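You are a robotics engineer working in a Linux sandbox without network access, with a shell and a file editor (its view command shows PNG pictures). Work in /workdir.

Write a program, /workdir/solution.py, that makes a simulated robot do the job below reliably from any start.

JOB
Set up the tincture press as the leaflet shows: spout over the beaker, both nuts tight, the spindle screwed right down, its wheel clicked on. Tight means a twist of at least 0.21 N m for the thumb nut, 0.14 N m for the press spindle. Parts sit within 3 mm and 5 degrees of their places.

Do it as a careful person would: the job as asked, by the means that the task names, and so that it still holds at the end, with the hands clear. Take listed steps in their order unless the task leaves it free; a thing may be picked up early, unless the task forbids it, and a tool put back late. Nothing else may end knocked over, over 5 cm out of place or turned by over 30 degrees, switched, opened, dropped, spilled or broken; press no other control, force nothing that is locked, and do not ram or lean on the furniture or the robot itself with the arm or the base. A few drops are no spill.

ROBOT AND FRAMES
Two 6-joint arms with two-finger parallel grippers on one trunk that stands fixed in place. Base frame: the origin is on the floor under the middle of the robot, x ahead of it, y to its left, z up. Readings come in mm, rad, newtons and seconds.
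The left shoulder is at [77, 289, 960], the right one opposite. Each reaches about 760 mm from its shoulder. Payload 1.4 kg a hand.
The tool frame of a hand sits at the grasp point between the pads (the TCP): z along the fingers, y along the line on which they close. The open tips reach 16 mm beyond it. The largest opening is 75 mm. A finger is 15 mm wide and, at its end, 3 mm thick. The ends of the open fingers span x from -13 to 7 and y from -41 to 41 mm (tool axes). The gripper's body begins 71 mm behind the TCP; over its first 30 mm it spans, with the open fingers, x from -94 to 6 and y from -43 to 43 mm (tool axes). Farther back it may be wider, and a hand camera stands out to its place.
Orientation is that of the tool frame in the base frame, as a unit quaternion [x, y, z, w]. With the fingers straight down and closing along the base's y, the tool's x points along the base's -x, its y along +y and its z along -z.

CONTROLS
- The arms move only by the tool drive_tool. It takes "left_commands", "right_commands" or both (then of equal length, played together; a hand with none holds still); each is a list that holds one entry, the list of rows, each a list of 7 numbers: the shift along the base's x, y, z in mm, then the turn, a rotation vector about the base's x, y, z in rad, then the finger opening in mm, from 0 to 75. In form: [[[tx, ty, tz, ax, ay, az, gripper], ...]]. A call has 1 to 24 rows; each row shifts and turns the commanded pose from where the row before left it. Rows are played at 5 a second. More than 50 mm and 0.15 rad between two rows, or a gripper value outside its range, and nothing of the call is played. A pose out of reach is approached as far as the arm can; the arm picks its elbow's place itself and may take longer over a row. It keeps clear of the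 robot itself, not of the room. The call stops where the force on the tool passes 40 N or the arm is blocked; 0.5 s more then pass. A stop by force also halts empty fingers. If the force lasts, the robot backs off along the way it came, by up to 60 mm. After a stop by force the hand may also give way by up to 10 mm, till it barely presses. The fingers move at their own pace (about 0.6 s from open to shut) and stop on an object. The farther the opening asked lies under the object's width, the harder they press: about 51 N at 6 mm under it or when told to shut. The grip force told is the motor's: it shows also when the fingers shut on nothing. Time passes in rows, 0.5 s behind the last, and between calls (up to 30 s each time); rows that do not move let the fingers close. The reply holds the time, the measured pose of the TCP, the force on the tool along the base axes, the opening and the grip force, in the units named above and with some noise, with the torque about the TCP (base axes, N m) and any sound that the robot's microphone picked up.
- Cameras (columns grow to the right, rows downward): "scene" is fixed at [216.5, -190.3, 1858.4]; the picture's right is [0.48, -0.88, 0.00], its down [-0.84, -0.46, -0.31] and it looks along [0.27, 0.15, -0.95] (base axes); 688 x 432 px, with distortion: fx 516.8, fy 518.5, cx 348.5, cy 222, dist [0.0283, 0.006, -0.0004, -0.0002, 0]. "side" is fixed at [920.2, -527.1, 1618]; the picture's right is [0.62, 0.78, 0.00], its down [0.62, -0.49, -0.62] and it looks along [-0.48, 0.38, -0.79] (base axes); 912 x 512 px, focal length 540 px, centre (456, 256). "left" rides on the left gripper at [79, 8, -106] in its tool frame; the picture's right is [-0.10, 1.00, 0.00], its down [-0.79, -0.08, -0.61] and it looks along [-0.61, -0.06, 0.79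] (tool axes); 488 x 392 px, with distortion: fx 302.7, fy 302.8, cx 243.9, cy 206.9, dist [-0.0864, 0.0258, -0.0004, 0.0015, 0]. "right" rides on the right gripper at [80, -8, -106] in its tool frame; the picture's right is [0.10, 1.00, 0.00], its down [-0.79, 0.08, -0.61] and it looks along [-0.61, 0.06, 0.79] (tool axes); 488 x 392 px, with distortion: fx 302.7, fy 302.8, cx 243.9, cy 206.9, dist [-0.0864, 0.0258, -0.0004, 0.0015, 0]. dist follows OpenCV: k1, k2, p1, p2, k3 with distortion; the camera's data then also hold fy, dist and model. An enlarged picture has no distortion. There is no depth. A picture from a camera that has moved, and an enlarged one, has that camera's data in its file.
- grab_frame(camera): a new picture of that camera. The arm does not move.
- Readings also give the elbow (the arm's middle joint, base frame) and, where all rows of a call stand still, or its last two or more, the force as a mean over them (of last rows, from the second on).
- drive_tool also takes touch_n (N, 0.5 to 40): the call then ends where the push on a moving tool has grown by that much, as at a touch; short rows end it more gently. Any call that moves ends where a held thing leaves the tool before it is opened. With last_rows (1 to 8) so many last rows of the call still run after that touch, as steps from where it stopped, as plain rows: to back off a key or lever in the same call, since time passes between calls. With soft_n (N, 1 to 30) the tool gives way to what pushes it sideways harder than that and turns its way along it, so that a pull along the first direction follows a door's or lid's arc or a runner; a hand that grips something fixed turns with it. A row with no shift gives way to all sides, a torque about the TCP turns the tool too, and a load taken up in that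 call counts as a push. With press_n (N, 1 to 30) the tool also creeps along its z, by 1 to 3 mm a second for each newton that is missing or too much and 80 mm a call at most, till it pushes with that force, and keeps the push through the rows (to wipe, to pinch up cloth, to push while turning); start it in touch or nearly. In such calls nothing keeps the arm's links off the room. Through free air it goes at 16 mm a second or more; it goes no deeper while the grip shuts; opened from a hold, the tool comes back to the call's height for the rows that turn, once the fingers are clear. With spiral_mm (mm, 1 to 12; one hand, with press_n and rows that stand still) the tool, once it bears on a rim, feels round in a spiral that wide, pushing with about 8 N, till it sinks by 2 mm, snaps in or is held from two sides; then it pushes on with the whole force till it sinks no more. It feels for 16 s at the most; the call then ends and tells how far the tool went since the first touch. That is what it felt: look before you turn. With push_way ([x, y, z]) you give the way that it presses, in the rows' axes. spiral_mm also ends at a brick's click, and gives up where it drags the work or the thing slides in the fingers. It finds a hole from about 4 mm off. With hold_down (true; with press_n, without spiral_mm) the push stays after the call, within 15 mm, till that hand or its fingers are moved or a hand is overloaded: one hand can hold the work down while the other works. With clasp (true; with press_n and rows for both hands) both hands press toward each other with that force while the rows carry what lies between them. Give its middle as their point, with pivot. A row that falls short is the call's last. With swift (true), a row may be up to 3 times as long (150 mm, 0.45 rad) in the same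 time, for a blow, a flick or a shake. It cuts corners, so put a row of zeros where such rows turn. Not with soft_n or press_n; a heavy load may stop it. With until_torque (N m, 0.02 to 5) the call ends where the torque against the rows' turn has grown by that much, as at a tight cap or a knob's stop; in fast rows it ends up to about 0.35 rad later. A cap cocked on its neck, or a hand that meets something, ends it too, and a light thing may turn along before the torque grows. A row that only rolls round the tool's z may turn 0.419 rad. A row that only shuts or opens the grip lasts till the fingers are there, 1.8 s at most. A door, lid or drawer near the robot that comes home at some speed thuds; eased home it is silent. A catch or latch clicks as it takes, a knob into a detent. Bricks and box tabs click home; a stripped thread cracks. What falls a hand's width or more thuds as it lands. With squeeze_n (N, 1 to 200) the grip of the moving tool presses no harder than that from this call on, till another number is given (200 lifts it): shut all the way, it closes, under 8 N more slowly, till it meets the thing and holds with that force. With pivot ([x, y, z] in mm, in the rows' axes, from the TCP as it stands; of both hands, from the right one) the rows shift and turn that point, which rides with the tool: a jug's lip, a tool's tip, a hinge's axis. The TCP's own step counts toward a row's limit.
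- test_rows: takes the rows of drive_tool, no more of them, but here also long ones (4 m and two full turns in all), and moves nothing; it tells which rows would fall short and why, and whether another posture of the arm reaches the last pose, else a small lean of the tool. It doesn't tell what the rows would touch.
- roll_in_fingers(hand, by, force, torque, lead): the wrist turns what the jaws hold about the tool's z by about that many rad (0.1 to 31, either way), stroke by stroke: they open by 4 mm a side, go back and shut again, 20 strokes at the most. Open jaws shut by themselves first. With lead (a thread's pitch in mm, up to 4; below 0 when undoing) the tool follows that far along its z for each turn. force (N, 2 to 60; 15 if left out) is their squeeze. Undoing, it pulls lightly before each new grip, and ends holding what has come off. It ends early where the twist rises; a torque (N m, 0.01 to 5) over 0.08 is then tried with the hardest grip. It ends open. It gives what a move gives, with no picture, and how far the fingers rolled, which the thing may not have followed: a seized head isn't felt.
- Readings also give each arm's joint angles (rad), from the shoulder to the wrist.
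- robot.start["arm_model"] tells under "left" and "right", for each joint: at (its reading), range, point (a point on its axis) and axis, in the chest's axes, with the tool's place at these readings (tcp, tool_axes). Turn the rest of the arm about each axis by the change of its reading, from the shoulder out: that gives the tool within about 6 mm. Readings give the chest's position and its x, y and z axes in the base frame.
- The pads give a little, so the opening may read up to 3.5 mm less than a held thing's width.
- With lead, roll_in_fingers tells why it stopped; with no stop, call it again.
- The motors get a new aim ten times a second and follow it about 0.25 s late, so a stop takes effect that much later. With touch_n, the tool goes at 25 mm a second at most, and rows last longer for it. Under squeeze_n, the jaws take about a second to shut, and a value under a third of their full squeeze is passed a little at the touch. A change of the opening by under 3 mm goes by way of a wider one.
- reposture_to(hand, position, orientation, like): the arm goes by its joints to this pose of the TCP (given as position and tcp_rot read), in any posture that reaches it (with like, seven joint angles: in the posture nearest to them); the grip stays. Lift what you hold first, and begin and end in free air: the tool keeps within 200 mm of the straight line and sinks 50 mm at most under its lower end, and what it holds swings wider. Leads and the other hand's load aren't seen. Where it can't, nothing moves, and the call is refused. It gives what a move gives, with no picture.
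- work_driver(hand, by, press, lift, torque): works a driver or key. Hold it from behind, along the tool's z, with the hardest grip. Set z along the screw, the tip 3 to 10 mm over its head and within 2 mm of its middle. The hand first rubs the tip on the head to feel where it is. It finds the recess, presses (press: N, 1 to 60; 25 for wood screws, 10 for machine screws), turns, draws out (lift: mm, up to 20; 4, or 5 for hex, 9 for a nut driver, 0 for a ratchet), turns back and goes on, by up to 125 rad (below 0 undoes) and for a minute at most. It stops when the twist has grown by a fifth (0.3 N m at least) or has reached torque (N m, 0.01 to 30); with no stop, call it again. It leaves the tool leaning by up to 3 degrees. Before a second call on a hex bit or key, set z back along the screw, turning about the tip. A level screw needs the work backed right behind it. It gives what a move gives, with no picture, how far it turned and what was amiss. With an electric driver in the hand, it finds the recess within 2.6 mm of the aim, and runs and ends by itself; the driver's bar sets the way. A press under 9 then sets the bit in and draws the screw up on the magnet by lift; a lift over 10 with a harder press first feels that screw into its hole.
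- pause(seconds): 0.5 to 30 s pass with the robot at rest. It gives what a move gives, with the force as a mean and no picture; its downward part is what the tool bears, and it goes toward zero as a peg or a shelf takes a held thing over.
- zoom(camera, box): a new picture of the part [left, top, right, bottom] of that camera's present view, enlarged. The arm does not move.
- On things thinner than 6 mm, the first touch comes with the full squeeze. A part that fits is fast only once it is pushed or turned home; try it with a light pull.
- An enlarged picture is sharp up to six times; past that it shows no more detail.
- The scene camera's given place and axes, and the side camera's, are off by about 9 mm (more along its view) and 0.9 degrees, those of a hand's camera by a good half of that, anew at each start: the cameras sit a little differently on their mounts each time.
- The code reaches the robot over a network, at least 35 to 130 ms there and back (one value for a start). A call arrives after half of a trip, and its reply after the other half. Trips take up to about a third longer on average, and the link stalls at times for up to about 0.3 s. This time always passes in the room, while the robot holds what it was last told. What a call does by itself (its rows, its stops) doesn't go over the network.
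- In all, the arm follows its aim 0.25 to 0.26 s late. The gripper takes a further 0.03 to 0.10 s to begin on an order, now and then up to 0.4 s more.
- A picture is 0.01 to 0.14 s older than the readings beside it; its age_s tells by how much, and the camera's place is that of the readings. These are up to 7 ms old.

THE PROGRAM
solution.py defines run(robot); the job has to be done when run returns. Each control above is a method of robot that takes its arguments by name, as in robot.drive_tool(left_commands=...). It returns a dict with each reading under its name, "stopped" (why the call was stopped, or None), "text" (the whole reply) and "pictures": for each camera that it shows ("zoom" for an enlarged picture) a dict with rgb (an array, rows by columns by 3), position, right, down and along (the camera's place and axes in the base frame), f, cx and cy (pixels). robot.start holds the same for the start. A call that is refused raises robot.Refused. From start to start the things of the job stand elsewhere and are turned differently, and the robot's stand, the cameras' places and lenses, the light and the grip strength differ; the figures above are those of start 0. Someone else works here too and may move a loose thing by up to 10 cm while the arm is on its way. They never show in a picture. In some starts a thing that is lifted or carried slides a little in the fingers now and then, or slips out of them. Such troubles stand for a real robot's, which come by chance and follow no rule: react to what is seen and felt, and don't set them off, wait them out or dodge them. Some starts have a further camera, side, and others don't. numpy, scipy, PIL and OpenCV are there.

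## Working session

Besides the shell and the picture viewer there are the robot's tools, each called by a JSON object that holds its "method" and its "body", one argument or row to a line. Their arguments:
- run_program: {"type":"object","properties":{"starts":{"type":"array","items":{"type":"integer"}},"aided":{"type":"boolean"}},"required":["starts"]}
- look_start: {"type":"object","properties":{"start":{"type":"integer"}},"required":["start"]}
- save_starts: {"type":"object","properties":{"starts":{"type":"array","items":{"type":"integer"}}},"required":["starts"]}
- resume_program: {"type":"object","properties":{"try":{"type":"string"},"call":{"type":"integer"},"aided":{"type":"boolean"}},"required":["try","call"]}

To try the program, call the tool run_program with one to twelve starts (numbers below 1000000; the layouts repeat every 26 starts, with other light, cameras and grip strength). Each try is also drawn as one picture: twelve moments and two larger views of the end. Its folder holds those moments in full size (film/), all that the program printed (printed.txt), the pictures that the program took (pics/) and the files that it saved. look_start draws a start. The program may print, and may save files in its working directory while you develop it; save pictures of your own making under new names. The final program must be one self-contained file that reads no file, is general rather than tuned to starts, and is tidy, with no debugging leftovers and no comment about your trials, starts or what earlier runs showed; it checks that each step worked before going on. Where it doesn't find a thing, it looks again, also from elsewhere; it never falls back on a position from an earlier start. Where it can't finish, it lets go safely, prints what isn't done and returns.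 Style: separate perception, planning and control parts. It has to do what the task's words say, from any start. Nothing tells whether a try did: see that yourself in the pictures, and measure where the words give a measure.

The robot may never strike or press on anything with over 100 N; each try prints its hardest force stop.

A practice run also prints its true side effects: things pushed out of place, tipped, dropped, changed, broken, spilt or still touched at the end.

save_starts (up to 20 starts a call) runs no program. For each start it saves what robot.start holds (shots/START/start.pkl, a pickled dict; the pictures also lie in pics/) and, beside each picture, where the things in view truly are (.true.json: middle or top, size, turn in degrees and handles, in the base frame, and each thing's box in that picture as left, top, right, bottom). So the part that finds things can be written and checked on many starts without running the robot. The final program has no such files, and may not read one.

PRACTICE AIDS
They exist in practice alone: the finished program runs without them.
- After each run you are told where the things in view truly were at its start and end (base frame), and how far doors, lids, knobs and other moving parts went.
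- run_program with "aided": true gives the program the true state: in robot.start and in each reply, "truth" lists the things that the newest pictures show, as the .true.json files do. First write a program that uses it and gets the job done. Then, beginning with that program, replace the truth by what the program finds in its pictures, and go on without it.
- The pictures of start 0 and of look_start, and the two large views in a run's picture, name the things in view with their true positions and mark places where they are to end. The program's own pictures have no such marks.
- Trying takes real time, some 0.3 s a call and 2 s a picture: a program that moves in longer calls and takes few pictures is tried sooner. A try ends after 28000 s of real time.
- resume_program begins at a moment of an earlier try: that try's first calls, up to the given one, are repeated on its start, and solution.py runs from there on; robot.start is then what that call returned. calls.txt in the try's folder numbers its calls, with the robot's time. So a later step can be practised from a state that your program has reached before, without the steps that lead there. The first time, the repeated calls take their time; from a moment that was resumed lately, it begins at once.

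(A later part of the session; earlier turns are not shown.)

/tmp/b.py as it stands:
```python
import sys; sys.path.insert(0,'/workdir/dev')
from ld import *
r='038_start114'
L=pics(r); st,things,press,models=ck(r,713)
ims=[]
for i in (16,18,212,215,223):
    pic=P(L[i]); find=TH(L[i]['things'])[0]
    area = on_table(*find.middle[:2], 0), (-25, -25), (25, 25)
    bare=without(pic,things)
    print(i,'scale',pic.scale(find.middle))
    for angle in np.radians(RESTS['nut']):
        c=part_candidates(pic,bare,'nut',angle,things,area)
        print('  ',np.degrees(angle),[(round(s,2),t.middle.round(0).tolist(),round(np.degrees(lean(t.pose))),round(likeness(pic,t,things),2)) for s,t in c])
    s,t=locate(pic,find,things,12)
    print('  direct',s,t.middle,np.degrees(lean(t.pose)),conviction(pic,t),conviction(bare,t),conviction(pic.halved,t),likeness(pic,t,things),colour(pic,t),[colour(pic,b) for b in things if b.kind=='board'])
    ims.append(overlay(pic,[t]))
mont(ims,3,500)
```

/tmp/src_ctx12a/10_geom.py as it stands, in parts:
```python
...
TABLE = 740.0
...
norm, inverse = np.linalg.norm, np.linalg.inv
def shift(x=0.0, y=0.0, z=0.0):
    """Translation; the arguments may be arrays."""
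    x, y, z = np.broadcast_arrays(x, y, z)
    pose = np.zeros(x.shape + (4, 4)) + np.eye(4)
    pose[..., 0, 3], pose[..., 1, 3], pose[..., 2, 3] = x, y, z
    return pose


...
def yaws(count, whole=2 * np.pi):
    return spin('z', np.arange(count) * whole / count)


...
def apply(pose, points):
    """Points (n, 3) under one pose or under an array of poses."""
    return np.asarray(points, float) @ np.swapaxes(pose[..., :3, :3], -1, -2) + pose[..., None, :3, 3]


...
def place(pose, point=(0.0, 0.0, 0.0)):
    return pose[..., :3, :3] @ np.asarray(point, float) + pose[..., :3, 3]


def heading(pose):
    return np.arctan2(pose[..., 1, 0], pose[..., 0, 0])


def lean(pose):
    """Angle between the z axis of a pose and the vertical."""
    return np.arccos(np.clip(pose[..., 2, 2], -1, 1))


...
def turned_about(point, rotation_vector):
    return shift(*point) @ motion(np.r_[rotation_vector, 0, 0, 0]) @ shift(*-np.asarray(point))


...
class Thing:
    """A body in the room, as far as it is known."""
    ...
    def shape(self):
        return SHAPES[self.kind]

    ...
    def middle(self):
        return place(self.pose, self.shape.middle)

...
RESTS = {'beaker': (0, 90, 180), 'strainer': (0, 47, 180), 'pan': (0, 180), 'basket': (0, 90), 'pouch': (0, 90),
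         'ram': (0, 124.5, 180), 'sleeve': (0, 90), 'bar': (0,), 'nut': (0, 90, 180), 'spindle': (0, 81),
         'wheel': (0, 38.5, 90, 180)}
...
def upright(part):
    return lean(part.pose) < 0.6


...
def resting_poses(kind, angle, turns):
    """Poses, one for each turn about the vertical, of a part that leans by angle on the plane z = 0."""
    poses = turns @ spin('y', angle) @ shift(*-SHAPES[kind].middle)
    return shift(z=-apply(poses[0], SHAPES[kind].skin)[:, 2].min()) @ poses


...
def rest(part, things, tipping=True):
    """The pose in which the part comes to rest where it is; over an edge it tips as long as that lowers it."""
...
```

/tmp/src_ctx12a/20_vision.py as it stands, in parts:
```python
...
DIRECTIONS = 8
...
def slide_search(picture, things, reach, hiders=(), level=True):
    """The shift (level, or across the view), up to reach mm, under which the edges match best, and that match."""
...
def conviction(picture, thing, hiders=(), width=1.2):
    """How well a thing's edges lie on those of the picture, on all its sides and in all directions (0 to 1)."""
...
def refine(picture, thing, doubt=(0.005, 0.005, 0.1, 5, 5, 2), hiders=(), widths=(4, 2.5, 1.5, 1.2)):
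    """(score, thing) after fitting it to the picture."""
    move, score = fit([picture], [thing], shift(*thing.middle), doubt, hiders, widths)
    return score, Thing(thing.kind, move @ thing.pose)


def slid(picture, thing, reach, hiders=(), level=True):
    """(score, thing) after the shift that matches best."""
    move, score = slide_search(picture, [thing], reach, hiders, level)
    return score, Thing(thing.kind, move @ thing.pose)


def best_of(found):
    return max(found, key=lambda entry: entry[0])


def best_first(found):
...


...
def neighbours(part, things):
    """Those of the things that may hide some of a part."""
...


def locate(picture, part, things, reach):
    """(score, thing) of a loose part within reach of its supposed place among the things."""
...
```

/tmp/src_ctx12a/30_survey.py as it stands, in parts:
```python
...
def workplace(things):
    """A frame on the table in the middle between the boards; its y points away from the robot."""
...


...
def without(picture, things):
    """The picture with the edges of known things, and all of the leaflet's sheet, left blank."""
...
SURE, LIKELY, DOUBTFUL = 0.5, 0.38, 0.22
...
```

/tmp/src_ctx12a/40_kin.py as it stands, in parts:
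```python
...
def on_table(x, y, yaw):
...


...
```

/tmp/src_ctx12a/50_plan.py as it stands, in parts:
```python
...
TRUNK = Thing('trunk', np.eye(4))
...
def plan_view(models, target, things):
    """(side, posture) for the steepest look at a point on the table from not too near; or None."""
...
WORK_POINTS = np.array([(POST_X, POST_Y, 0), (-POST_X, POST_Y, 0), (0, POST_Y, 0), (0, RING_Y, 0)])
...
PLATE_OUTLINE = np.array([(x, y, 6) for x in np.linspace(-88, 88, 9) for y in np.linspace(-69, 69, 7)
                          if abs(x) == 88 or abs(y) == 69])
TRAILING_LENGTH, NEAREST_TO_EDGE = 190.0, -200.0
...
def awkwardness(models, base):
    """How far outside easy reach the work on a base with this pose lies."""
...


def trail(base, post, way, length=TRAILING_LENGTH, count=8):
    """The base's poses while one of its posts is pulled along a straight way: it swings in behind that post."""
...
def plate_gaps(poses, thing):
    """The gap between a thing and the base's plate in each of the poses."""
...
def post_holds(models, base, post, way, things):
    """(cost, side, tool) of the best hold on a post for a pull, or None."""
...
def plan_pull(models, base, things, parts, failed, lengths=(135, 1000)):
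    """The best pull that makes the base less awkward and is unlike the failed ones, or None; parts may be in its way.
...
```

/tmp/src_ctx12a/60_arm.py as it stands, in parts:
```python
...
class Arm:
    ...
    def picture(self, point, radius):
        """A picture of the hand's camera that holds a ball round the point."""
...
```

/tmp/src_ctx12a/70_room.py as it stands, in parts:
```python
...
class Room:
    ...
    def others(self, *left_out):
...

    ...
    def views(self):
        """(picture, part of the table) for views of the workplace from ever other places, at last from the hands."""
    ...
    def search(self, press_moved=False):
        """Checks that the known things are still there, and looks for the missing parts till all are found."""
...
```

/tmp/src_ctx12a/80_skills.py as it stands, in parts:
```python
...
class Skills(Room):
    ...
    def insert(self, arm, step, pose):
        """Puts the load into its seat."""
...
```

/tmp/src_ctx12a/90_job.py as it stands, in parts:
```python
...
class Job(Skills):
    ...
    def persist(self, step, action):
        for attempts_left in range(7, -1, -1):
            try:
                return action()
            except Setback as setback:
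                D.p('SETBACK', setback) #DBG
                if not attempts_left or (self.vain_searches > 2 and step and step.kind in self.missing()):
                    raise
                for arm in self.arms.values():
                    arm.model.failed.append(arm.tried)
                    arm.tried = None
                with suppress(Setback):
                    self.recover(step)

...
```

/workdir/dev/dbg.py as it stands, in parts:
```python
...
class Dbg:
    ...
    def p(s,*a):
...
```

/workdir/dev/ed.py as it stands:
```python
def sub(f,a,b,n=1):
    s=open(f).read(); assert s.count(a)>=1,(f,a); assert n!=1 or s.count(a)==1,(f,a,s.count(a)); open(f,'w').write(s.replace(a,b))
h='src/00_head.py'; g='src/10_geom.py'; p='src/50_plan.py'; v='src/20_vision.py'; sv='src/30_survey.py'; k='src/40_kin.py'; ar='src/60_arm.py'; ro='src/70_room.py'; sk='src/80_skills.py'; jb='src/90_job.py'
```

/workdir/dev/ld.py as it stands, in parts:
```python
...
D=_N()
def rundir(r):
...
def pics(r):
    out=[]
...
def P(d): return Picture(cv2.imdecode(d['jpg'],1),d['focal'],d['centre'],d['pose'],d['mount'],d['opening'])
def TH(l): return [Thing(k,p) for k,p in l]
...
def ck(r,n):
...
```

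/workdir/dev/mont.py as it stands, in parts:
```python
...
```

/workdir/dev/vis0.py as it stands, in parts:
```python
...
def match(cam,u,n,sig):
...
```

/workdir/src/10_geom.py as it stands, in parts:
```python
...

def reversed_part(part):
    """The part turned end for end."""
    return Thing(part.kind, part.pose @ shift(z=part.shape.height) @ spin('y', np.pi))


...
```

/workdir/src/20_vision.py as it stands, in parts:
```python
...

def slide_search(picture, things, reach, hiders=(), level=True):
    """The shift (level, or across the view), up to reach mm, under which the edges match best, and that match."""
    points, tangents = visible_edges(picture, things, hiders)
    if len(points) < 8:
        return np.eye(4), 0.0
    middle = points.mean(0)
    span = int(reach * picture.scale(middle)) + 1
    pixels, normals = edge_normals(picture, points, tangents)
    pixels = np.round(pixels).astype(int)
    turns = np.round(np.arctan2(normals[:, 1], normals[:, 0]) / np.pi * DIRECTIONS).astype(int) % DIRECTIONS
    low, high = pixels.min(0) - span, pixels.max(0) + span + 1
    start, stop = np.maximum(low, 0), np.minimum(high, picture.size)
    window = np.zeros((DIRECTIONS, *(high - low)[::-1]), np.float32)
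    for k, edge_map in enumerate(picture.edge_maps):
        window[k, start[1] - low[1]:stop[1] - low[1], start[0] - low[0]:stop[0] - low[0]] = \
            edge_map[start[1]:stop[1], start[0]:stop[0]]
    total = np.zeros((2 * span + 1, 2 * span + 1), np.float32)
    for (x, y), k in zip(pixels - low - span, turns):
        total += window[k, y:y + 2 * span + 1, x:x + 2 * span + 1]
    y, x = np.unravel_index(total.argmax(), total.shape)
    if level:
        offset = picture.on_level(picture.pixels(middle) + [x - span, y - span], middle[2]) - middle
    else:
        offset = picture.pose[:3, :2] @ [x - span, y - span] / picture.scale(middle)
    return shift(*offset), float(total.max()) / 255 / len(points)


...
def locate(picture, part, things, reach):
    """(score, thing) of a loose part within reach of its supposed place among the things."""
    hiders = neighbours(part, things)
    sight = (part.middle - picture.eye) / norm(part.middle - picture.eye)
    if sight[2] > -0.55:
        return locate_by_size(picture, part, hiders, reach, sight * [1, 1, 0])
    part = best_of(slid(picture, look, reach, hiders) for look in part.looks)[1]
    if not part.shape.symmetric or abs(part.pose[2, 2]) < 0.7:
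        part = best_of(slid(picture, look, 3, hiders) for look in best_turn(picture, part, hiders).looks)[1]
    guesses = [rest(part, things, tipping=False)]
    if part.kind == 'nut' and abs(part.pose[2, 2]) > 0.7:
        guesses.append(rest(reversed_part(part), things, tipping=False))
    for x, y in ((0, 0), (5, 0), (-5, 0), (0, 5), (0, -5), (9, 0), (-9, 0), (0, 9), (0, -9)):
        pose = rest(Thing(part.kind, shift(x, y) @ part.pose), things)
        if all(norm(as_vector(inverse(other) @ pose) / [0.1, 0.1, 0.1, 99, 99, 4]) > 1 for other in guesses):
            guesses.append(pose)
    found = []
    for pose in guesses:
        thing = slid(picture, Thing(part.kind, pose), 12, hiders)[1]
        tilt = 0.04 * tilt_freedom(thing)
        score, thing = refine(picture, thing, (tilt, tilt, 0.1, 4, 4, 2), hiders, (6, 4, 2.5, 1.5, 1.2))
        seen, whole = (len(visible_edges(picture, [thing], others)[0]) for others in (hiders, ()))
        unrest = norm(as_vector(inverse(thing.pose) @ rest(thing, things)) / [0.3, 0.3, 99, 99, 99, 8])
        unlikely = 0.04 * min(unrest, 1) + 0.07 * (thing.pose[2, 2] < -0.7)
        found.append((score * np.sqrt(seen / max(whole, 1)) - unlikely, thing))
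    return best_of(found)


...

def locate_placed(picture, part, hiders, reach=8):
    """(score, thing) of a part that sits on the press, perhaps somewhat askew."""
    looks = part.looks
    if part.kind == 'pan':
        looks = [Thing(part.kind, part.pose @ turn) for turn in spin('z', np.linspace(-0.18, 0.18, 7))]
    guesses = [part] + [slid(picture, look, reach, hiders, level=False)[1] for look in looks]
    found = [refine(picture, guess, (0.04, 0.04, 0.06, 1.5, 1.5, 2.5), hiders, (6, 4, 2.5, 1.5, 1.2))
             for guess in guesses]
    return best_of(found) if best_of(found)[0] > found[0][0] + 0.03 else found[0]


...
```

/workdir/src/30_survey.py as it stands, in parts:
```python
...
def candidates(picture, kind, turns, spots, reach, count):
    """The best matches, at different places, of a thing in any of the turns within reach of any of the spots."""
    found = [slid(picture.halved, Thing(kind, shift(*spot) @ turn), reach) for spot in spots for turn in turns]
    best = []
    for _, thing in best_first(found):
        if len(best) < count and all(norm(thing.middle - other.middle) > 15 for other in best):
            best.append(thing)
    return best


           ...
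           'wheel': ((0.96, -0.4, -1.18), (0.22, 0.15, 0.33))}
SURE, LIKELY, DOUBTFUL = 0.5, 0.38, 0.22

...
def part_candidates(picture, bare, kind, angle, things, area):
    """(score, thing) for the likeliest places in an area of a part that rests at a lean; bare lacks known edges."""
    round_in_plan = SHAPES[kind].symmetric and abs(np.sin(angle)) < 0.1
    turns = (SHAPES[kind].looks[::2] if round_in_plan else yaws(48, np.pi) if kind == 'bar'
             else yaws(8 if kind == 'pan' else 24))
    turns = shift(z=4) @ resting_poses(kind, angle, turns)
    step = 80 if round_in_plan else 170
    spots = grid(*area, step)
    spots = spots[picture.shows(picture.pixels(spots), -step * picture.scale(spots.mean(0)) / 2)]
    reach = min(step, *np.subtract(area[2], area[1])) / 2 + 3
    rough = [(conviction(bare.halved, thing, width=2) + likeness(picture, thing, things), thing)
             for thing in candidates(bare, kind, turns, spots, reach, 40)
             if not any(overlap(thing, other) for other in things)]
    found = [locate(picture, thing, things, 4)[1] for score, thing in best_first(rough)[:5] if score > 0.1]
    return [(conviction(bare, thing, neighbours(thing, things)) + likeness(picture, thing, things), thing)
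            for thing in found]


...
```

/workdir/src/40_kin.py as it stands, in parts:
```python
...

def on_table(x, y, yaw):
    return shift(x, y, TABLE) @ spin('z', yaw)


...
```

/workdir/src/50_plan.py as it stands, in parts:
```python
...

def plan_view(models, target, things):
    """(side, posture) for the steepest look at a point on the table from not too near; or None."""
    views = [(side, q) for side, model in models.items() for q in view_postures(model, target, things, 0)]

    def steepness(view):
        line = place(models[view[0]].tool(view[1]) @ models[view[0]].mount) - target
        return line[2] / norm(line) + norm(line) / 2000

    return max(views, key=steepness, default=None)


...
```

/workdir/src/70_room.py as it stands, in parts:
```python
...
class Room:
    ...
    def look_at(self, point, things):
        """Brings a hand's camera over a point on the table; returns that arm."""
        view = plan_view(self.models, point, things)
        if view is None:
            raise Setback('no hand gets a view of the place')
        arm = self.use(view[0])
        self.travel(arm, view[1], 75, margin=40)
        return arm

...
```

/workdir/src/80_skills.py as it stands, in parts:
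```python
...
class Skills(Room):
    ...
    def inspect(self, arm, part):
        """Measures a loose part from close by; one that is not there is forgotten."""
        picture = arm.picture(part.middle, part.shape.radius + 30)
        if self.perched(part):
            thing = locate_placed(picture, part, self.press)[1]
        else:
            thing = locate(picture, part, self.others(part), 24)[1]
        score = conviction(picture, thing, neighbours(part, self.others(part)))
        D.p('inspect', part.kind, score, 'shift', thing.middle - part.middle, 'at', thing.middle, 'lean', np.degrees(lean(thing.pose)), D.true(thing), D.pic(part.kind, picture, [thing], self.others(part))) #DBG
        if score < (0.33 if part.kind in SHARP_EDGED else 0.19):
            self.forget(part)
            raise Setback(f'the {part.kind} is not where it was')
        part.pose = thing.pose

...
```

View /tmp/m.png

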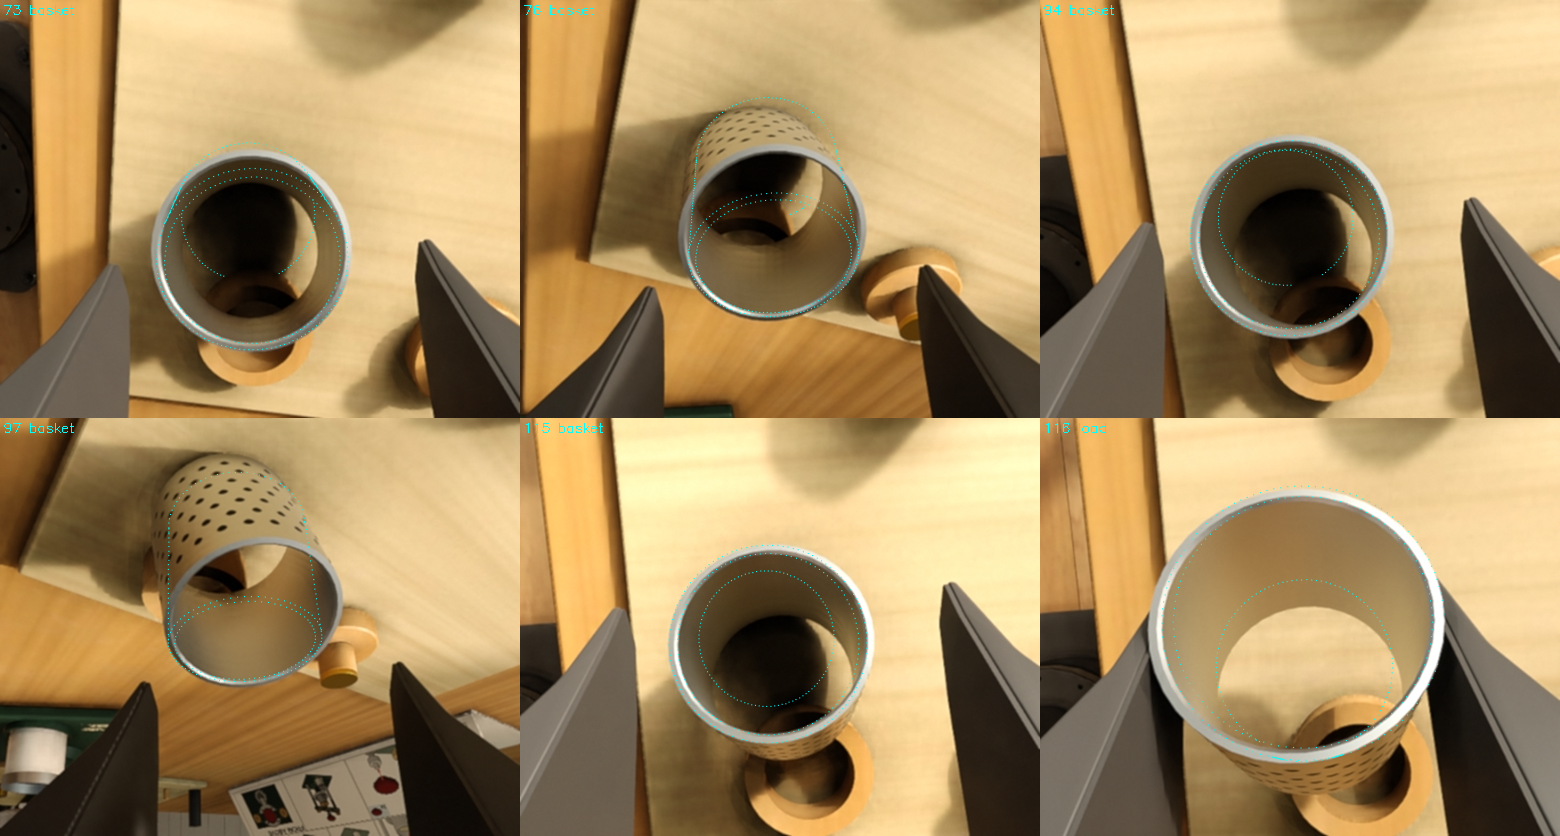

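```bash
cd /workdir; export OMP_NUM_THREADS=1; cat > /tmp/e1.py <<'E'
exec(open('/workdir/dev/ed.py').read())
sub(v,'''def slide_search(picture, things, reach, hiders=(), level=True):
    """The shift (level, or across the view), up to reach mm, under which the edges match best, and that match."""
''','''def slide_search(picture, things, reach, hiders=(), level=True):
    """The shift (level, or across the view), up to reach mm, under which the edges match best, and that match.

    A part that lies on its side has to match in all directions, or any straight edge would pass for it.
    """
''')
sub(v,'''    total = np.zeros((2 * span + 1, 2 * span + 1), np.float32)
    for (x, y), k in zip(pixels - low - span, turns):
        total += window[k, y:y + 2 * span + 1, x:x + 2 * span + 1]
''','''    sums = np.zeros((DIRECTIONS, 2 * span + 1, 2 * span + 1), np.float32)
    for (x, y), k in zip(pixels - low - span, turns):
        sums[k] += window[k, y:y + 2 * span + 1, x:x + 2 * span + 1]
    total = sums.sum(0) / 255 / len(points)
    if lying(things[0]):
        shares = np.cos(np.subtract.outer(*[np.arange(DIRECTIONS)] * 2) * np.pi / DIRECTIONS) ** 4 + 1e-6
        shares /= 255 * shares[:, turns].sum(1, keepdims=True)
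        total = np.sqrt(total * (np.tensordot(shares.astype(np.float32), sums, 1).min(0) + 0.05))
''')
sub(v,"return shift(*offset), float(total.max()) / 255 / len(points)","return shift(*offset), float(total.max())")
sub(g,'''def reversed_part(part):''','''def lying(part):
    return abs(part.pose[2, 2]) < 0.7


def reversed_part(part):''')
sub(v,"if not part.shape.symmetric or abs(part.pose[2, 2]) < 0.7:","if not part.shape.symmetric or lying(part):")
sub(v,"if part.kind == 'nut' and abs(part.pose[2, 2]) > 0.7:","if part.kind == 'nut' and not lying(part):")
sub(v,'''def locate_placed(''','''def locate_propped(picture, part, things, reach):
    """(conviction, thing) of a part that stands with one edge of its foot propped up on something."""
    hiders, found = neighbours(part, things), []
    flat = Thing(part.kind, rest(part, things, tipping=False))
    for way, tip in itertools.product(yaws(8), (0.2, 0.42)):
        pose = turned_about(flat.middle, tip * way[:3, 0]) @ flat.pose
        pose = shift(z=place(flat.pose)[2] - apply(pose, part.shape.skin)[:, 2].min()) @ pose
        thing = slid(picture, Thing(part.kind, pose), reach, hiders)[1]
        thing = refine(picture, thing, (0.08, 0.08, 0.1, 4, 4, 2), hiders, (8, 6, 4, 2.5, 1.5, 1.2))[1]
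        found.append((conviction(picture, thing, hiders), thing))
    return best_of(found)


def locate_placed(''')
E
python3 /tmp/e1.py; python3 /tmp/b.py
cat > /tmp/c.py <<'E'
import sys; sys.path.insert(0,'/workdir/dev')
from ld import *
import re
out=[]
for r in sorted(glob.glob('/workdir/runs/03[478]_*'))[int(sys.argv[1])::2]:
    L=pics(r)
    for line in open(r+'/log.txt'):
        m=re.search(r'inspect (\w+) ([\d.]+) .*#(\d+)',line)
        if not m or float(m[2])>0.5: continue
        d=L[int(m[3])]; pic=P(d); part=TH(d['things'])[0]; things=TH(d['hiders'])
        if not upright(part): continue
        t0=time.time(); s,t=locate_propped(pic,part,things,24)
        print(r[-12:],m[3],m[1],m[2],'lean %.0f'%np.degrees(lean(part.pose)),'-> %.2f'%s,'lean %.0f'%np.degrees(lean(t.pose)),(t.middle-part.middle).round(0),'%.1fs'%(time.time()-t0),'***' if s>float(m[2])+0.08 else '')
E
(python3 /tmp/c.py 0 > /tmp/c0.txt & python3 /tmp/c.py 1 > /tmp/c1.txt; wait); cat /tmp/c0.txt /tmp/c1.txt
```

```text
16 scale 2.643477535203442
   0.0 [(np.float64(0.16), [444.0, 49.0, 748.0], 0, np.float64(-0.0))]
   90.0 [(np.float64(0.18), [442.0, 59.0, 754.0], 56, np.float64(-0.0))]
   180.0 [(np.float64(0.16), [447.0, 49.0, 748.0], 180, np.float64(-0.0))]
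  direct 0.4044550325145371 [444.83  49.78 754.95] 91.30526791623853 0.27129661469362565 0.2722354984840418 0.3568623707860722 -0.0 [-0.22 -1.6   4.4 ] [array([ 0.04, -0.59,  4.66]), None]
18 scale 2.643677276722085
   0.0 [(np.float64(0.11), [451.0, 51.0, 749.0], 6, np.float64(-0.0))]
   90.0 [(np.float64(0.15), [447.0, 54.0, 755.0], 85, np.float64(-0.0))]
   180.0 [(np.float64(0.11), [446.0, 57.0, 748.0], 0, np.float64(-0.0))]
  direct 0.40085867351075677 [444.96  50.29 754.88] 91.30631144574407 0.2623952604950542 0.2634134041008793 0.3218592053741158 -0.0 [-0.22 -1.59  4.38] [array([ 0.05, -0.61,  4.48]), None]
212 scale 2.6492966245569014
   0.0 [(np.float64(0.17), [444.0, 51.0, 748.0], 179, np.float64(-0.0))]
   90.0 [(np.float64(0.19), [440.0, 61.0, 754.0], 56, np.float64(-0.0))]
   180.0 [(np.float64(0.02), [452.0, 51.0, 748.0], 0, np.float64(-0.05))]
  direct 0.40782544719609537 [444.44  50.77 754.88] 90.56253449026066 0.32111834669639067 0.3218647073381621 0.40185950906641243 -0.0 [-0.22 -1.58  4.39] [array([ 0.04, -0.58,  4.77]), None]
215 scale 2.6442090995480725
   0.0 [(np.float64(0.12), [447.0, 55.0, 748.0], 1, np.float64(-0.0))]
   90.0 [(np.float64(0.18), [441.0, 60.0, 754.0], 56, np.float64(-0.0)), (np.float64(0.16), [456.0, 53.0, 755.0], 90, np.float64(-0.08))]
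   180.0 [(np.float64(0.13), [446.0, 57.0, 748.0], 0, np.float64(-0.0))]
  direct 0.42238905657548176 [444.1   50.44 754.89] 90.78814618554563 0.28564935185387047 0.286271856118377 0.294926861306486 -0.0 [-0.23 -1.59  4.43] [array([ 0.04, -0.58,  4.78]), None]
223 scale 2.6307777466440685
   0.0 []
   90.0 [(0.08, [195.0, 68.0, 755.0], 93, -0.05), (0.05, [211.0, 80.0, 755.0], 91, -0.05), (0.0, [232.0, 59.0, 755.0], 90, -0.05), (0.05, [185.0, 40.0, 755.0], 91, -0.05)]
   180.0 []
  direct 0.41523914112588906 [195.06  68.17 754.81] 92.51755256099085 0.13092510856613668 0.13092510856613668 0.11703962270418568 -0.05 [ 0.2  -0.78  4.22] [None, None]
/034_start18 25 beaker 0.11 lean 0 -> 0.80 lean 0 [-0.  0.  1.] 1.2s ***
/034_start18 28 beaker 0.12 lean 0 -> 0.83 lean 0 [-0.  0.  0.] 1.3s ***
/034_start20 43 pan 0.50 lean 1 -> 0.51 lean 1 [-1.  1.  1.] 2.0s 
/034_start20 46 pan 0.49 lean 2 -> 0.46 lean 3 [-0. -1.  1.] 2.1s 
/034_start20 71 pan 0.47 lean 5 -> 0.22 lean 23 [ 10.  -6. -49.] 1.6s 
/034_start20 96 pouch 0.48 lean 0 -> 0.52 lean 1 [ 0. -0. -0.] 1.0s 
/037_start22 150 nut 0.02 lean 0 -> 0.04 lean 12 [  9. -12.   2.] 1.3s 
/037_start24 96 pouch 0.48 lean 1 -> 0.37 lean 3 [-3.  0.  1.] 1.0s 
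/037_start24 99 pouch 0.40 lean 0 -> 0.50 lean 9 [ 1. -0.  2.] 1.0s ***
/037_start44 45 pan 0.39 lean 1 -> 0.48 lean 3 [-1.  0.  2.] 1.5s ***
/037_start44 86 pan 0.43 lean 2 -> 0.42 lean 15 [-0. -2.  9.] 1.7s 
/037_start44 199 nut 0.07 lean 23 -> 0.00 lean 11 [ 0. -0. -5.] 0.1s 
/037_start44 202 nut 0.02 lean 0 -> 0.00 lean 11 [-0. -0.  2.] 0.1s 
/037_start44 222 nut 0.02 lean 0 -> 0.00 lean 11 [0. 0. 2.] 0.1s 
/037_start44 225 nut 0.02 lean 0 -> 0.00 lean 11 [ 0. -0.  2.] 0.2s 
/037_start44 245 nut 0.02 lean 0 -> 0.00 lean 11 [0. 0. 2.] 0.2s 
/037_start44 248 nut 0.02 lean 0 -> 0.00 lean 11 [0. 0. 2.] 0.2s 
038_start107 52 pan 0.49 lean 17 -> 0.50 lean 18 [-1. -0.  1.] 1.7s 
038_start107 55 pan 0.48 lean 0 -> 0.45 lean 7 [ 1. -0.  1.] 1.6s 
038_start107 80 pouch 0.47 lean 0 -> 0.49 lean 1 [-0. -0.  1.] 1.0s 
038_start122 48 pan 0.49 lean 3 -> 0.44 lean 8 [0. 0. 3.] 2.1s 
038_start122 166 nut 0.35 lean 11 -> 0.38 lean 19 [ 2.  1. -3.] 1.0s 
038_start122 168 nut 0.41 lean 16 -> 0.42 lean 15 [-0.  1. -2.] 0.9s 
038_start122 225 wheel 0.45 lean 2 -> 0.46 lean 3 [-0. -0.  0.] 1.2s 
/034_start17 49 pan 0.48 lean 1 -> 0.48 lean 3 [ 0.  0. -0.] 1.9s 
/034_start19 68 pan 0.50 lean 0 -> 0.44 lean 5 [-1.  0.  1.] 1.9s 
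/034_start19 96 pouch 0.48 lean 0 -> 0.53 lean 2 [-0.  0.  0.] 1.0s 
/037_start21 49 pan 0.47 lean 1 -> 0.46 lean 4 [0. 0. 1.] 1.3s 
/037_start23 215 wheel 0.48 lean 3 -> 0.52 lean 7 [ 0. -1.  0.] 1.2s 
/037_start25 53 pan 0.50 lean 0 -> 0.51 lean 1 [0. 0. 0.] 1.9s 
038_start104 58 pan 0.48 lean 1 -> 0.46 lean 4 [ 0. -1.  0.] 1.7s 
038_start104 86 pouch 0.49 lean 0 -> 0.50 lean 1 [-0. -0.  0.] 1.4s 
038_start104 172 bar 0.50 lean 1 -> 0.50 lean 0 [0. 0. 0.] 1.2s 
038_start109 52 pan 0.48 lean 0 -> 0.48 lean 2 [-3. -0.  2.] 1.5s 
038_start109 55 pan 0.50 lean 1 -> 0.49 lean 1 [-0. -1.  1.] 1.9s 
038_start109 73 basket 0.31 lean 2 -> 0.58 lean 11 [-2.  2.  7.] 1.1s ***
038_start109 76 basket 0.21 lean 2 -> 0.61 lean 20 [-5.  6.  8.] 1.0s ***
038_start109 94 basket 0.32 lean 2 -> 0.74 lean 19 [ 3. -5.  7.] 1.1s ***
038_start109 97 basket 0.22 lean 2 -> 0.60 lean 20 [-12.  14.   8.] 1.1s ***
038_start109 115 basket 0.38 lean 0 -> 0.71 lean 19 [ 3. -7.  8.] 1.2s ***
```

```bash
cd /workdir; export OMP_NUM_THREADS=1; cat > /tmp/b2.py <<'E'
import sys; sys.path.insert(0,'/workdir/dev')
from ld import *
r='038_start114'
L=pics(r); st,things,press,models=ck(r,713)
ims=[]
for i in (16,212):
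    pic=P(L[i]); find=TH(L[i]['things'])[0]
    bare=without(pic,things)
    turns=shift(z=4)@resting_poses('nut',np.pi/2,yaws(24))
    print(np.degrees(np.arctan2(find.pose[1,2],find.pose[0,2])))
    for k,t in enumerate(turns):
        s,th=slid(bare.halved,Thing('nut',shift(*find.middle[:2],TABLE)@t),28)
        s2,t2=locate(pic,th,things,4)
        print(k*15,'%.2f'%s,th.middle.round(0),'%.2f'%conviction(bare.halved,th,width=2),'| %.2f %.2f'%(s2,conviction(bare,t2)),t2.middle.round(0),'lean %.0f yaw %.0f'%(np.degrees(lean(t2.pose)),np.degrees(np.arctan2(t2.pose[1,2],t2.pose[0,2]))))
E
python3 /tmp/b2.py
```

```text
34.739847603259996
0 0.20 [437.  50. 759.] 0.15 | 0.40 0.27 [445.  50. 755.] lean 91 yaw -144
15 0.27 [442.  47. 759.] 0.24 | 0.44 0.31 [444.  51. 755.] lean 91 yaw -144
30 0.31 [440.  44. 759.] 0.28 | 0.41 0.27 [445.  50. 755.] lean 91 yaw -144
45 0.30 [441.  46. 759.] 0.23 | 0.40 0.27 [445.  50. 755.] lean 91 yaw -144
60 0.25 [452.  50. 759.] 0.18 | 0.40 0.27 [445.  50. 755.] lean 91 yaw -144
75 0.24 [446.  54. 759.] 0.15 | 0.22 0.14 [437.  64. 753.] lean 58 yaw -48
90 0.23 [445.  49. 759.] 0.16 | 0.40 0.27 [445.  50. 755.] lean 91 yaw -144
105 0.31 [446.  51. 759.] 0.20 | 0.40 0.27 [445.  50. 755.] lean 91 yaw -144
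120 0.31 [446.  51. 759.] 0.23 | 0.20 0.16 [442.  59. 755.] lean 90 yaw -41
135 0.34 [446.  53. 759.] 0.29 | 0.22 0.18 [442.  59. 754.] lean 56 yaw -48
150 0.24 [443.  53. 759.] 0.22 | 0.22 0.18 [442.  59. 754.] lean 56 yaw -49
165 0.25 [441.  61. 759.] 0.20 | 0.23 0.18 [442.  59. 754.] lean 56 yaw -49
180 0.20 [437.  54. 759.] 0.16 | 0.22 0.19 [442.  59. 754.] lean 56 yaw -48
195 0.28 [444.  47. 759.] 0.20 | 0.44 0.31 [444.  51. 755.] lean 91 yaw -144
210 0.35 [442.  51. 759.] 0.30 | 0.40 0.27 [445.  50. 755.] lean 91 yaw -144
225 0.32 [455.  54. 759.] 0.28 | 0.23 0.15 [440.  61. 753.] lean 58 yaw -49
240 0.27 [449.  53. 759.] 0.13 | 0.23 0.15 [440.  61. 753.] lean 58 yaw -50
255 0.23 [455.  51. 759.] 0.13 | 0.22 0.14 [437.  64. 753.] lean 58 yaw -48
270 0.23 [438.  55. 759.] 0.14 | 0.22 0.18 [442.  59. 754.] lean 56 yaw -49
285 0.29 [442.  53. 759.] 0.16 | 0.40 0.27 [445.  50. 755.] lean 91 yaw -144
300 0.34 [442.  56. 759.] 0.22 | 0.23 0.15 [440.  61. 753.] lean 58 yaw -50
315 0.36 [444.  55. 759.] 0.31 | 0.22 0.18 [442.  59. 754.] lean 56 yaw -48
330 0.27 [445.  52. 759.] 0.24 | 0.22 0.18 [442.  59. 754.] lean 56 yaw -49
345 0.25 [436.  62. 759.] 0.23 | 0.21 0.14 [437.  64. 753.] lean 58 yaw -48
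-145.08538066443415
0 0.18 [439.  55. 759.] 0.20 | 0.40 0.36 [443.  53. 755.] lean 91 yaw -144
15 0.26 [442.  48. 759.] 0.23 | 0.41 0.32 [444.  51. 755.] lean 91 yaw -144
30 0.29 [439.  46. 759.] 0.22 | 0.38 0.32 [440.  47. 755.] lean 89 yaw 36
45 0.30 [441.  48. 759.] 0.23 | 0.38 0.32 [440.  47. 755.] lean 89 yaw 36
60 0.25 [464.  41. 759.] 0.15 | 0.52 0.18 [467.  43. 756.] lean 93 yaw -137
75 0.23 [446.  56. 759.] 0.14 | 0.26 0.23 [455.  55. 757.] lean 90 yaw -134
90 0.23 [445.  51. 759.] 0.16 | 0.44 0.35 [444.  52. 755.] lean 91 yaw -144
105 0.31 [444.  50. 759.] 0.20 | 0.41 0.32 [444.  51. 755.] lean 91 yaw -144
120 0.31 [446.  52. 759.] 0.27 | 0.41 0.36 [443.  53. 755.] lean 91 yaw -144
135 0.32 [446.  53. 759.] 0.29 | 0.26 0.23 [455.  55. 757.] lean 90 yaw -134
150 0.24 [447.  51. 759.] 0.25 | 0.45 0.35 [444.  52. 755.] lean 91 yaw -144
165 0.25 [441.  61. 759.] 0.21 | 0.30 0.18 [446.  55. 756.] lean 84 yaw -49
180 0.20 [436.  68. 759.] 0.15 | 0.36 0.14 [436.  77. 757.] lean 92 yaw -137
195 0.27 [443.  47. 759.] 0.21 | 0.41 0.32 [444.  51. 755.] lean 91 yaw -144
210 0.35 [442.  52. 759.] 0.28 | 0.45 0.35 [444.  52. 755.] lean 91 yaw -144
225 0.33 [454.  54. 759.] 0.30 | 0.31 0.22 [446.  55. 756.] lean 84 yaw -49
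240 0.27 [446.  57. 759.] 0.18 | 0.40 0.36 [443.  53. 755.] lean 91 yaw -144
255 0.22 [455.  52. 759.] 0.12 | 0.27 0.23 [455.  55. 757.] lean 90 yaw -134
270 0.22 [438.  56. 759.] 0.15 | 0.23 0.16 [441.  60. 756.] lean 87 yaw -44
285 0.29 [442.  55. 759.] 0.18 | 0.41 0.32 [444.  51. 755.] lean 91 yaw -144
300 0.33 [445.  52. 759.] 0.30 | 0.41 0.32 [444.  51. 755.] lean 91 yaw -144
315 0.36 [444.  56. 759.] 0.32 | 0.22 0.19 [440.  61. 754.] lean 56 yaw -42
330 0.27 [444.  53. 759.] 0.26 | 0.23 0.16 [441.  60. 756.] lean 87 yaw -44
345 0.24 [436.  64. 759.] 0.22 | 0.30 0.16 [446.  55. 757.] lean 83 yaw -48
```

```bash
cd /workdir; export OMP_NUM_THREADS=1; cat > /tmp/e2.py <<'E'
exec(open('/workdir/dev/ed.py').read())
sub(sv,'''    """The best matches, at different places, of a thing in any of the turns within reach of any of the spots."""
    found = [slid(picture.halved, Thing(kind, shift(*spot) @ turn), reach) for spot in spots for turn in turns]
    best = []
    for _, thing in best_first(found):
        if len(best) < count and all(norm(thing.middle - other.middle) > 15 for other in best):
''','''    """The best matches of a thing in any of the turns within reach of any of the spots; if need be, one for a place."""
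    found = [slid(picture.halved, Thing(kind, shift(*spot) @ turn), reach) for spot in spots for turn in turns]
    best = []
    for _, thing in best_first(found):
        if len(found) <= count or len(best) < count and all(norm(thing.middle - other.middle) > 15 for other in best):
''')
sub(sv,"SURE, LIKELY, DOUBTFUL = 0.5, 0.38, 0.22","SURE, LIKELY, DOUBTFUL = 0.5, 0.38, 0.2")
sub(sk,'''        D.p('inspect', part.kind''','''        if score < 0.45 and upright(part):
            propped = locate_propped(picture, part, self.others(part), 24)
            score, thing = propped if propped[0] > score + 0.15 else (score, thing)
        D.p('inspect', part.kind''')
sub(k,'''def on_table(x, y, yaw):''','''def on_table(x, y, yaw):''')
sub(p,'''def plan_view(models, target, things):
    """(side, posture) for the steepest look at a point on the table from not too near; or None."""''','''def plan_view(models, target, things, number):
    """(side, posture) for a steep look at a point on the table from not too near, another for each number; or None."""''')
sub(p,'''    return max(views, key=steepness, default=None)
''','''    views = sorted(views, key=steepness)[-6:]
    return views[number % len(views)] if views else None
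''')
sub(ro,"view = plan_view(self.models, point, things)","view = plan_view(self.models, point, things, len(self.false_finds) + 3 * self.vain_searches)")
sub(jb,"for attempts_left in range(7, -1, -1):","for attempts_left in range(11, -1, -1):")
sub(jb,"self.vain_searches > 2 and","self.vain_searches > 3 and")
E
python3 /tmp/e2.py; python3 /tmp/b.py | grep -v direct | sed 's/np.float64//g'
cat > /tmp/d.py <<'E'
import sys; sys.path.insert(0,'/workdir/dev')
from ld import *
for r in sorted(glob.glob('/workdir/runs/03[478]_*')):
    n=[int(l[1:].split()[0]) for l in open(r+'/log.txt') if 'CHECKPOINT base' in l][0]
    st,things,press,models=ck(r,n)
    b=press[0]
    print(r[-12:],'awk %.1f'%awkwardness(models,b.pose),place(b.pose).round(),round(np.degrees(heading(b.pose))),np.array([norm((apply(b.pose,WORK_POINTS)-place(m.root))[:,:2],axis=1) for m in models.values()]).min(0).round(),'drags',sum(' drag ' in l for l in open(r+'/log.txt')))
E
python3 /tmp/d.py
```

```text
16 scale 2.643477535203442
   0.0 [((0.16), [444.0, 49.0, 748.0], 0, (-0.0))]
   90.0 [((0.18), [442.0, 59.0, 754.0], 56, (-0.0)), ((0.27), [445.0, 50.0, 755.0], 91, (-0.0)), ((0.18), [442.0, 59.0, 754.0], 56, (-0.0)), ((0.27), [445.0, 50.0, 755.0], 91, (-0.0)), ((0.18), [442.0, 59.0, 754.0], 56, (-0.0))]
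   180.0 [((0.16), [447.0, 49.0, 748.0], 180, (-0.0))]
18 scale 2.643677276722085
   0.0 [((0.11), [451.0, 51.0, 749.0], 6, (-0.0))]
   90.0 [((0.14), [446.0, 56.0, 755.0], 91, (-0.0)), ((0.15), [447.0, 54.0, 755.0], 85, (-0.0)), ((0.14), [446.0, 56.0, 755.0], 91, (-0.0)), ((0.15), [446.0, 56.0, 755.0], 91, (-0.0)), ((0.16), [447.0, 54.0, 755.0], 85, (-0.0))]
   180.0 [((0.11), [446.0, 57.0, 748.0], 0, (-0.0))]
212 scale 2.6492966245569014
   0.0 [((0.17), [444.0, 51.0, 748.0], 179, (-0.0))]
   90.0 [((0.19), [440.0, 61.0, 754.0], 56, (-0.0)), ((0.32), [444.0, 51.0, 755.0], 91, (-0.0)), ((0.15), [455.0, 55.0, 757.0], 90, (-0.08)), ((0.35), [444.0, 52.0, 755.0], 91, (-0.0)), ((0.36), [443.0, 53.0, 755.0], 91, (-0.0))]
   180.0 [((0.02), [452.0, 51.0, 748.0], 0, (-0.05))]
215 scale 2.6442090995480725
   0.0 [((0.12), [447.0, 55.0, 748.0], 1, (-0.0))]
   90.0 [((0.26), [445.0, 50.0, 755.0], 91, (-0.0)), ((0.19), [456.0, 54.0, 757.0], 93, (-0.08)), ((0.28), [444.0, 50.0, 755.0], 91, (-0.0)), ((0.18), [441.0, 60.0, 754.0], 56, (-0.0)), ((0.27), [440.0, 46.0, 755.0], 89, (-0.0))]
   180.0 [((0.13), [446.0, 57.0, 748.0], 0, (-0.0))]
223 scale 2.6307777466440685
   0.0 []
   90.0 [(0.08, [195.0, 68.0, 755.0], 93, -0.05), (0.05, [211.0, 80.0, 755.0], 91, -0.05), (0.0, [232.0, 59.0, 755.0], 90, -0.05), (0.06, [195.0, 66.0, 755.0], 88, -0.05), (0.05, [185.0, 40.0, 755.0], 91, -0.05)]
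   180.0 []
/034_start16 awk 0.2 [350.  34. 740.] -85 [424. 375. 418. 371.] drags 1
/034_start17 awk 0.3 [360.  43. 740.] -94 [425. 388. 420. 364.] drags 0
/034_start18 awk 0.7 [401.  92. 740.] -13 [459. 331. 395. 417.] drags 1
/034_start19 awk 0.3 [393.  93. 740.] -114 [436. 418. 422. 353.] drags 3
/034_start20 awk 0.0 [ 364. -129.  740.] 99 [350. 299. 319. 385.] drags 0
/037_start21 awk 2.1 [400. -73. 740.] 10 [477. 359. 417. 389.] drags 1
/037_start22 awk 0.0 [348. -67. 740.] -29 [426. 381. 399. 333.] drags 3
/037_start23 awk 0.8 [414.  26. 740.] 113 [373. 436. 432. 466.] drags 0
/037_start24 awk 1.2 [388. -69. 740.] -40 [452. 421. 432. 364.] drags 3
/037_start25 awk 0.0 [ 407. -146.  740.] 45 [433. 307. 369. 396.] drags 1
/037_start44 awk 0.5 [399.  96. 740.] -12 [455. 327. 391. 414.] drags 1
038_start104 awk 0.1 [403.  99. 740.] -3 [446. 324. 384. 417.] drags 2
038_start107 awk 0.8 [432.  43. 740.] 96 [387. 444. 430. 484.] drags 1
038_start109 awk 11.6 [ 479. -133.  740.] -155 [391. 523. 457. 454.] drags 1
038_start114 awk 0.0 [374. 410. 740.] -146 [281. 405. 342. 324.] drags 0
038_start117 awk 1.4 [356.  -3. 740.] -157 [344. 470. 407. 391.] drags 2
038_start122 awk 0.4 [402.  95. 740.] -8 [455. 329. 391. 419.] drags 1
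```

```bash
cd /workdir; export OMP_NUM_THREADS=1; cat > /tmp/e3.py <<'E'
exec(open('/workdir/dev/ed.py').read())
sub(sv,'''    found = [locate(picture, thing, things, 4)[1] for score, thing in best_first(rough)[:5] if score > 0.1]
''','''    rough = best_first(rough)[:5 if len(spots) > 1 else 12]
    found = [locate(picture, thing, things, 4)[1] for score, thing in rough if score > 0.1]
''')
E
python3 /tmp/e3.py
cat > /tmp/f.py <<'E'
import sys; sys.path.insert(0,'/workdir/dev')
from ld import *
st,things,press,models=ck('038_start109',130)
base=press[0]; parts=[t for t in things if t.kind in RESTS]; things=things+[TRUNK]
for t in things: print(t.kind,t.middle.round(),round(np.degrees(heading(t.pose))))
fixed = [thing for thing in things if thing not in parts and thing is not base]
to_workplace, present = inverse(workplace(things)), awkwardness(models, base.pose)
print('posts',apply(base.pose,WORK_POINTS[:2]),present)
for lengths in ((135,1000),()):
  c=Counter(); ok=[]
  for post, distance, turn in itertools.product(WORK_POINTS[:2], range(40, 221, 20), yaws(24)):
    way = distance * turn[:3, 0]; poses = trail(base.pose, post, way); cost = awkwardness(models, poses[-1])
    if cost>0.7*present: c['cost']+=1; continue
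    poses = np.concatenate([poses, *(trail(base.pose, post, way, length, 4)[1:] for length in lengths)])
    if apply(to_workplace @ poses, PLATE_OUTLINE)[..., 1].min() < NEAREST_TO_EDGE: c['edge']+=1; continue
    gaps = np.array([plate_gaps(poses, thing) for thing in fixed if thing.kind in ('board', 'leaflet')])
    if not (gaps.min(1) > np.minimum(14, gaps[:, 0] - 2)).all(): c['board']+=1; continue
    blockers = [part for part in parts if (gap := plate_gaps(poses, part)).min() < min(20, gap[0] - 2)]
    h=post_holds(models, base, post, way, [thing for thing in things if thing not in (base, *blockers)])
    ok.append((round(cost,1),post[0],way.round()[:2].tolist(),[b.kind for b in blockers],h and (round(h[0],1),h[1])))
  print(c,len(ok),gaps[:,0]); 
  for o in sorted(ok,key=lambda o:o[0])[:14]: print(o)
  print([o for o in ok if o[-1]][:10])
E
python3 /tmp/f.py | sed 's/np.float64//g'
```

```text
base [ 479. -133.  834.] -155
board [562. 226. 744.] -90
board [ 583. -393.  744.] -90
ring [467. 152. 756.] -90
block [ 694. -458.  760.] -90
pin [ 693. -308.  755.] -90
pin [ 693. -363.  755.] -90
leaflet [898. -83. 883.] -90
beaker [385.  12. 761.] 2
sleeve [ 516. -556.  769.] 2
basket [433. 327. 777.] 2
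sleeve [ 742. -300.  773.] 2
nut [ 392. -328.  748.] 2
ram [565. 153. 765.] 2
pouch [529. 323. 770.] 2
spindle [ 624. -528.  774.] 2
nut [ 471. -362.  756.] 2
pan [721. 408. 751.] 5
wheel [ 446. -514.  760.] 20
bar [ 541. -362.  759.] -90
strainer [489. 237. 760.] 135
trunk [  31.    0. 1295.] 0
posts [[ 432.15 -189.6   740.  ]
 [ 552.26 -133.4   740.  ]] 11.636764747855752Traceback (most recent call last):
  File "/tmp/f.py", line 21, in <module>
    print(c,len(ok),gaps[:,0]);
                    ^^^^
NameError: name 'gaps' is not defined. Did you mean: 'grips'?
```

```bash
cd /workdir; export OMP_NUM_THREADS=1; cat > /tmp/e4.py <<'E'
exec(open('/workdir/dev/ed.py').read())
sub(p,'''        if apply(to_workplace @ poses, PLATE_OUTLINE)[..., 1].min() < NEAREST_TO_EDGE:
            continue
''','''        fronts = apply(to_workplace @ poses, PLATE_OUTLINE)[..., 1].min(1)
        if fronts.min() < min(NEAREST_TO_EDGE - 12 * (not lengths), fronts[0] - 2):
            continue
''')
E
python3 /tmp/e4.py
cat > /tmp/f.py <<'E'
import sys; sys.path.insert(0,'/workdir/dev')
from ld import *
for r,n in (('038_start109',130),('037_start21',None),('038_start117',None),('037_start24',None)):
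  n=n or [int(l[1:].split()[0]) for l in open(rundir(r)+'/log.txt') if 'CHECKPOINT base' in l][0]
  st,things,press,models=ck(r,n)
  base=press[0]; parts=[t for t in things if t.kind in RESTS]; things=things+[TRUNK]
  for _ in range(4):
    print(r,'awk',awkwardness(models,base.pose),place(base.pose),np.degrees(heading(base.pose)),'front',apply(inverse(workplace(things))@base.pose,PLATE_OUTLINE)[:,1].min())
    if awkwardness(models,base.pose)<1: break
    pull=plan_pull(models,base,things,parts,[])
    if not pull: break
    print('  pull',pull.side,pull.post,pull.way,[b.kind for b in pull.blockers]); base.pose=pull.end
    things=[t for t in things if t not in pull.blockers]; parts=[t for t in parts if t not in pull.blockers]
E
python3 /tmp/f.py | sed 's/np.float64//g'
```

```text
038_start109 awk 11.636764747855752 [ 478.94 -133.15  740.  ] -154.9224802016975 front -203.4304849527153
  pull left [66.3 31.3  0. ] [-28.28  28.28   0.  ] []
038_start109 awk 6.888831335036338 [ 461.4  -115.87  740.  ] -166.96287135377736 front -211.97315106787352
  pull left [66.3 31.3  0. ] [-20.    34.64   0.  ] ['beaker']
038_start109 awk 4.434054648319106 [449.61 -94.21 740.  ] -178.98620106114103 front -212.49822011242935
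037_start21 awk 2.0739756994958047 [399.71 -73.17 740.  ] 10.416151745174131 front -154.00910334200043
038_start117 awk 1.3929141794733055 [356.3   -3.35 740.  ] -156.51262581096768 front -158.96109037165638
  pull left [-66.3  31.3   0. ] [-34.64 -20.     0.  ] ['nut']
038_start117 awk 0.0 [322.45 -14.62 740.  ] -163.37372647989363 front -188.6878511850593
037_start24 awk 1.1576624592659508 [388.46 -68.58 740.  ] -40.22515089607362 front -188.85249747525347
```

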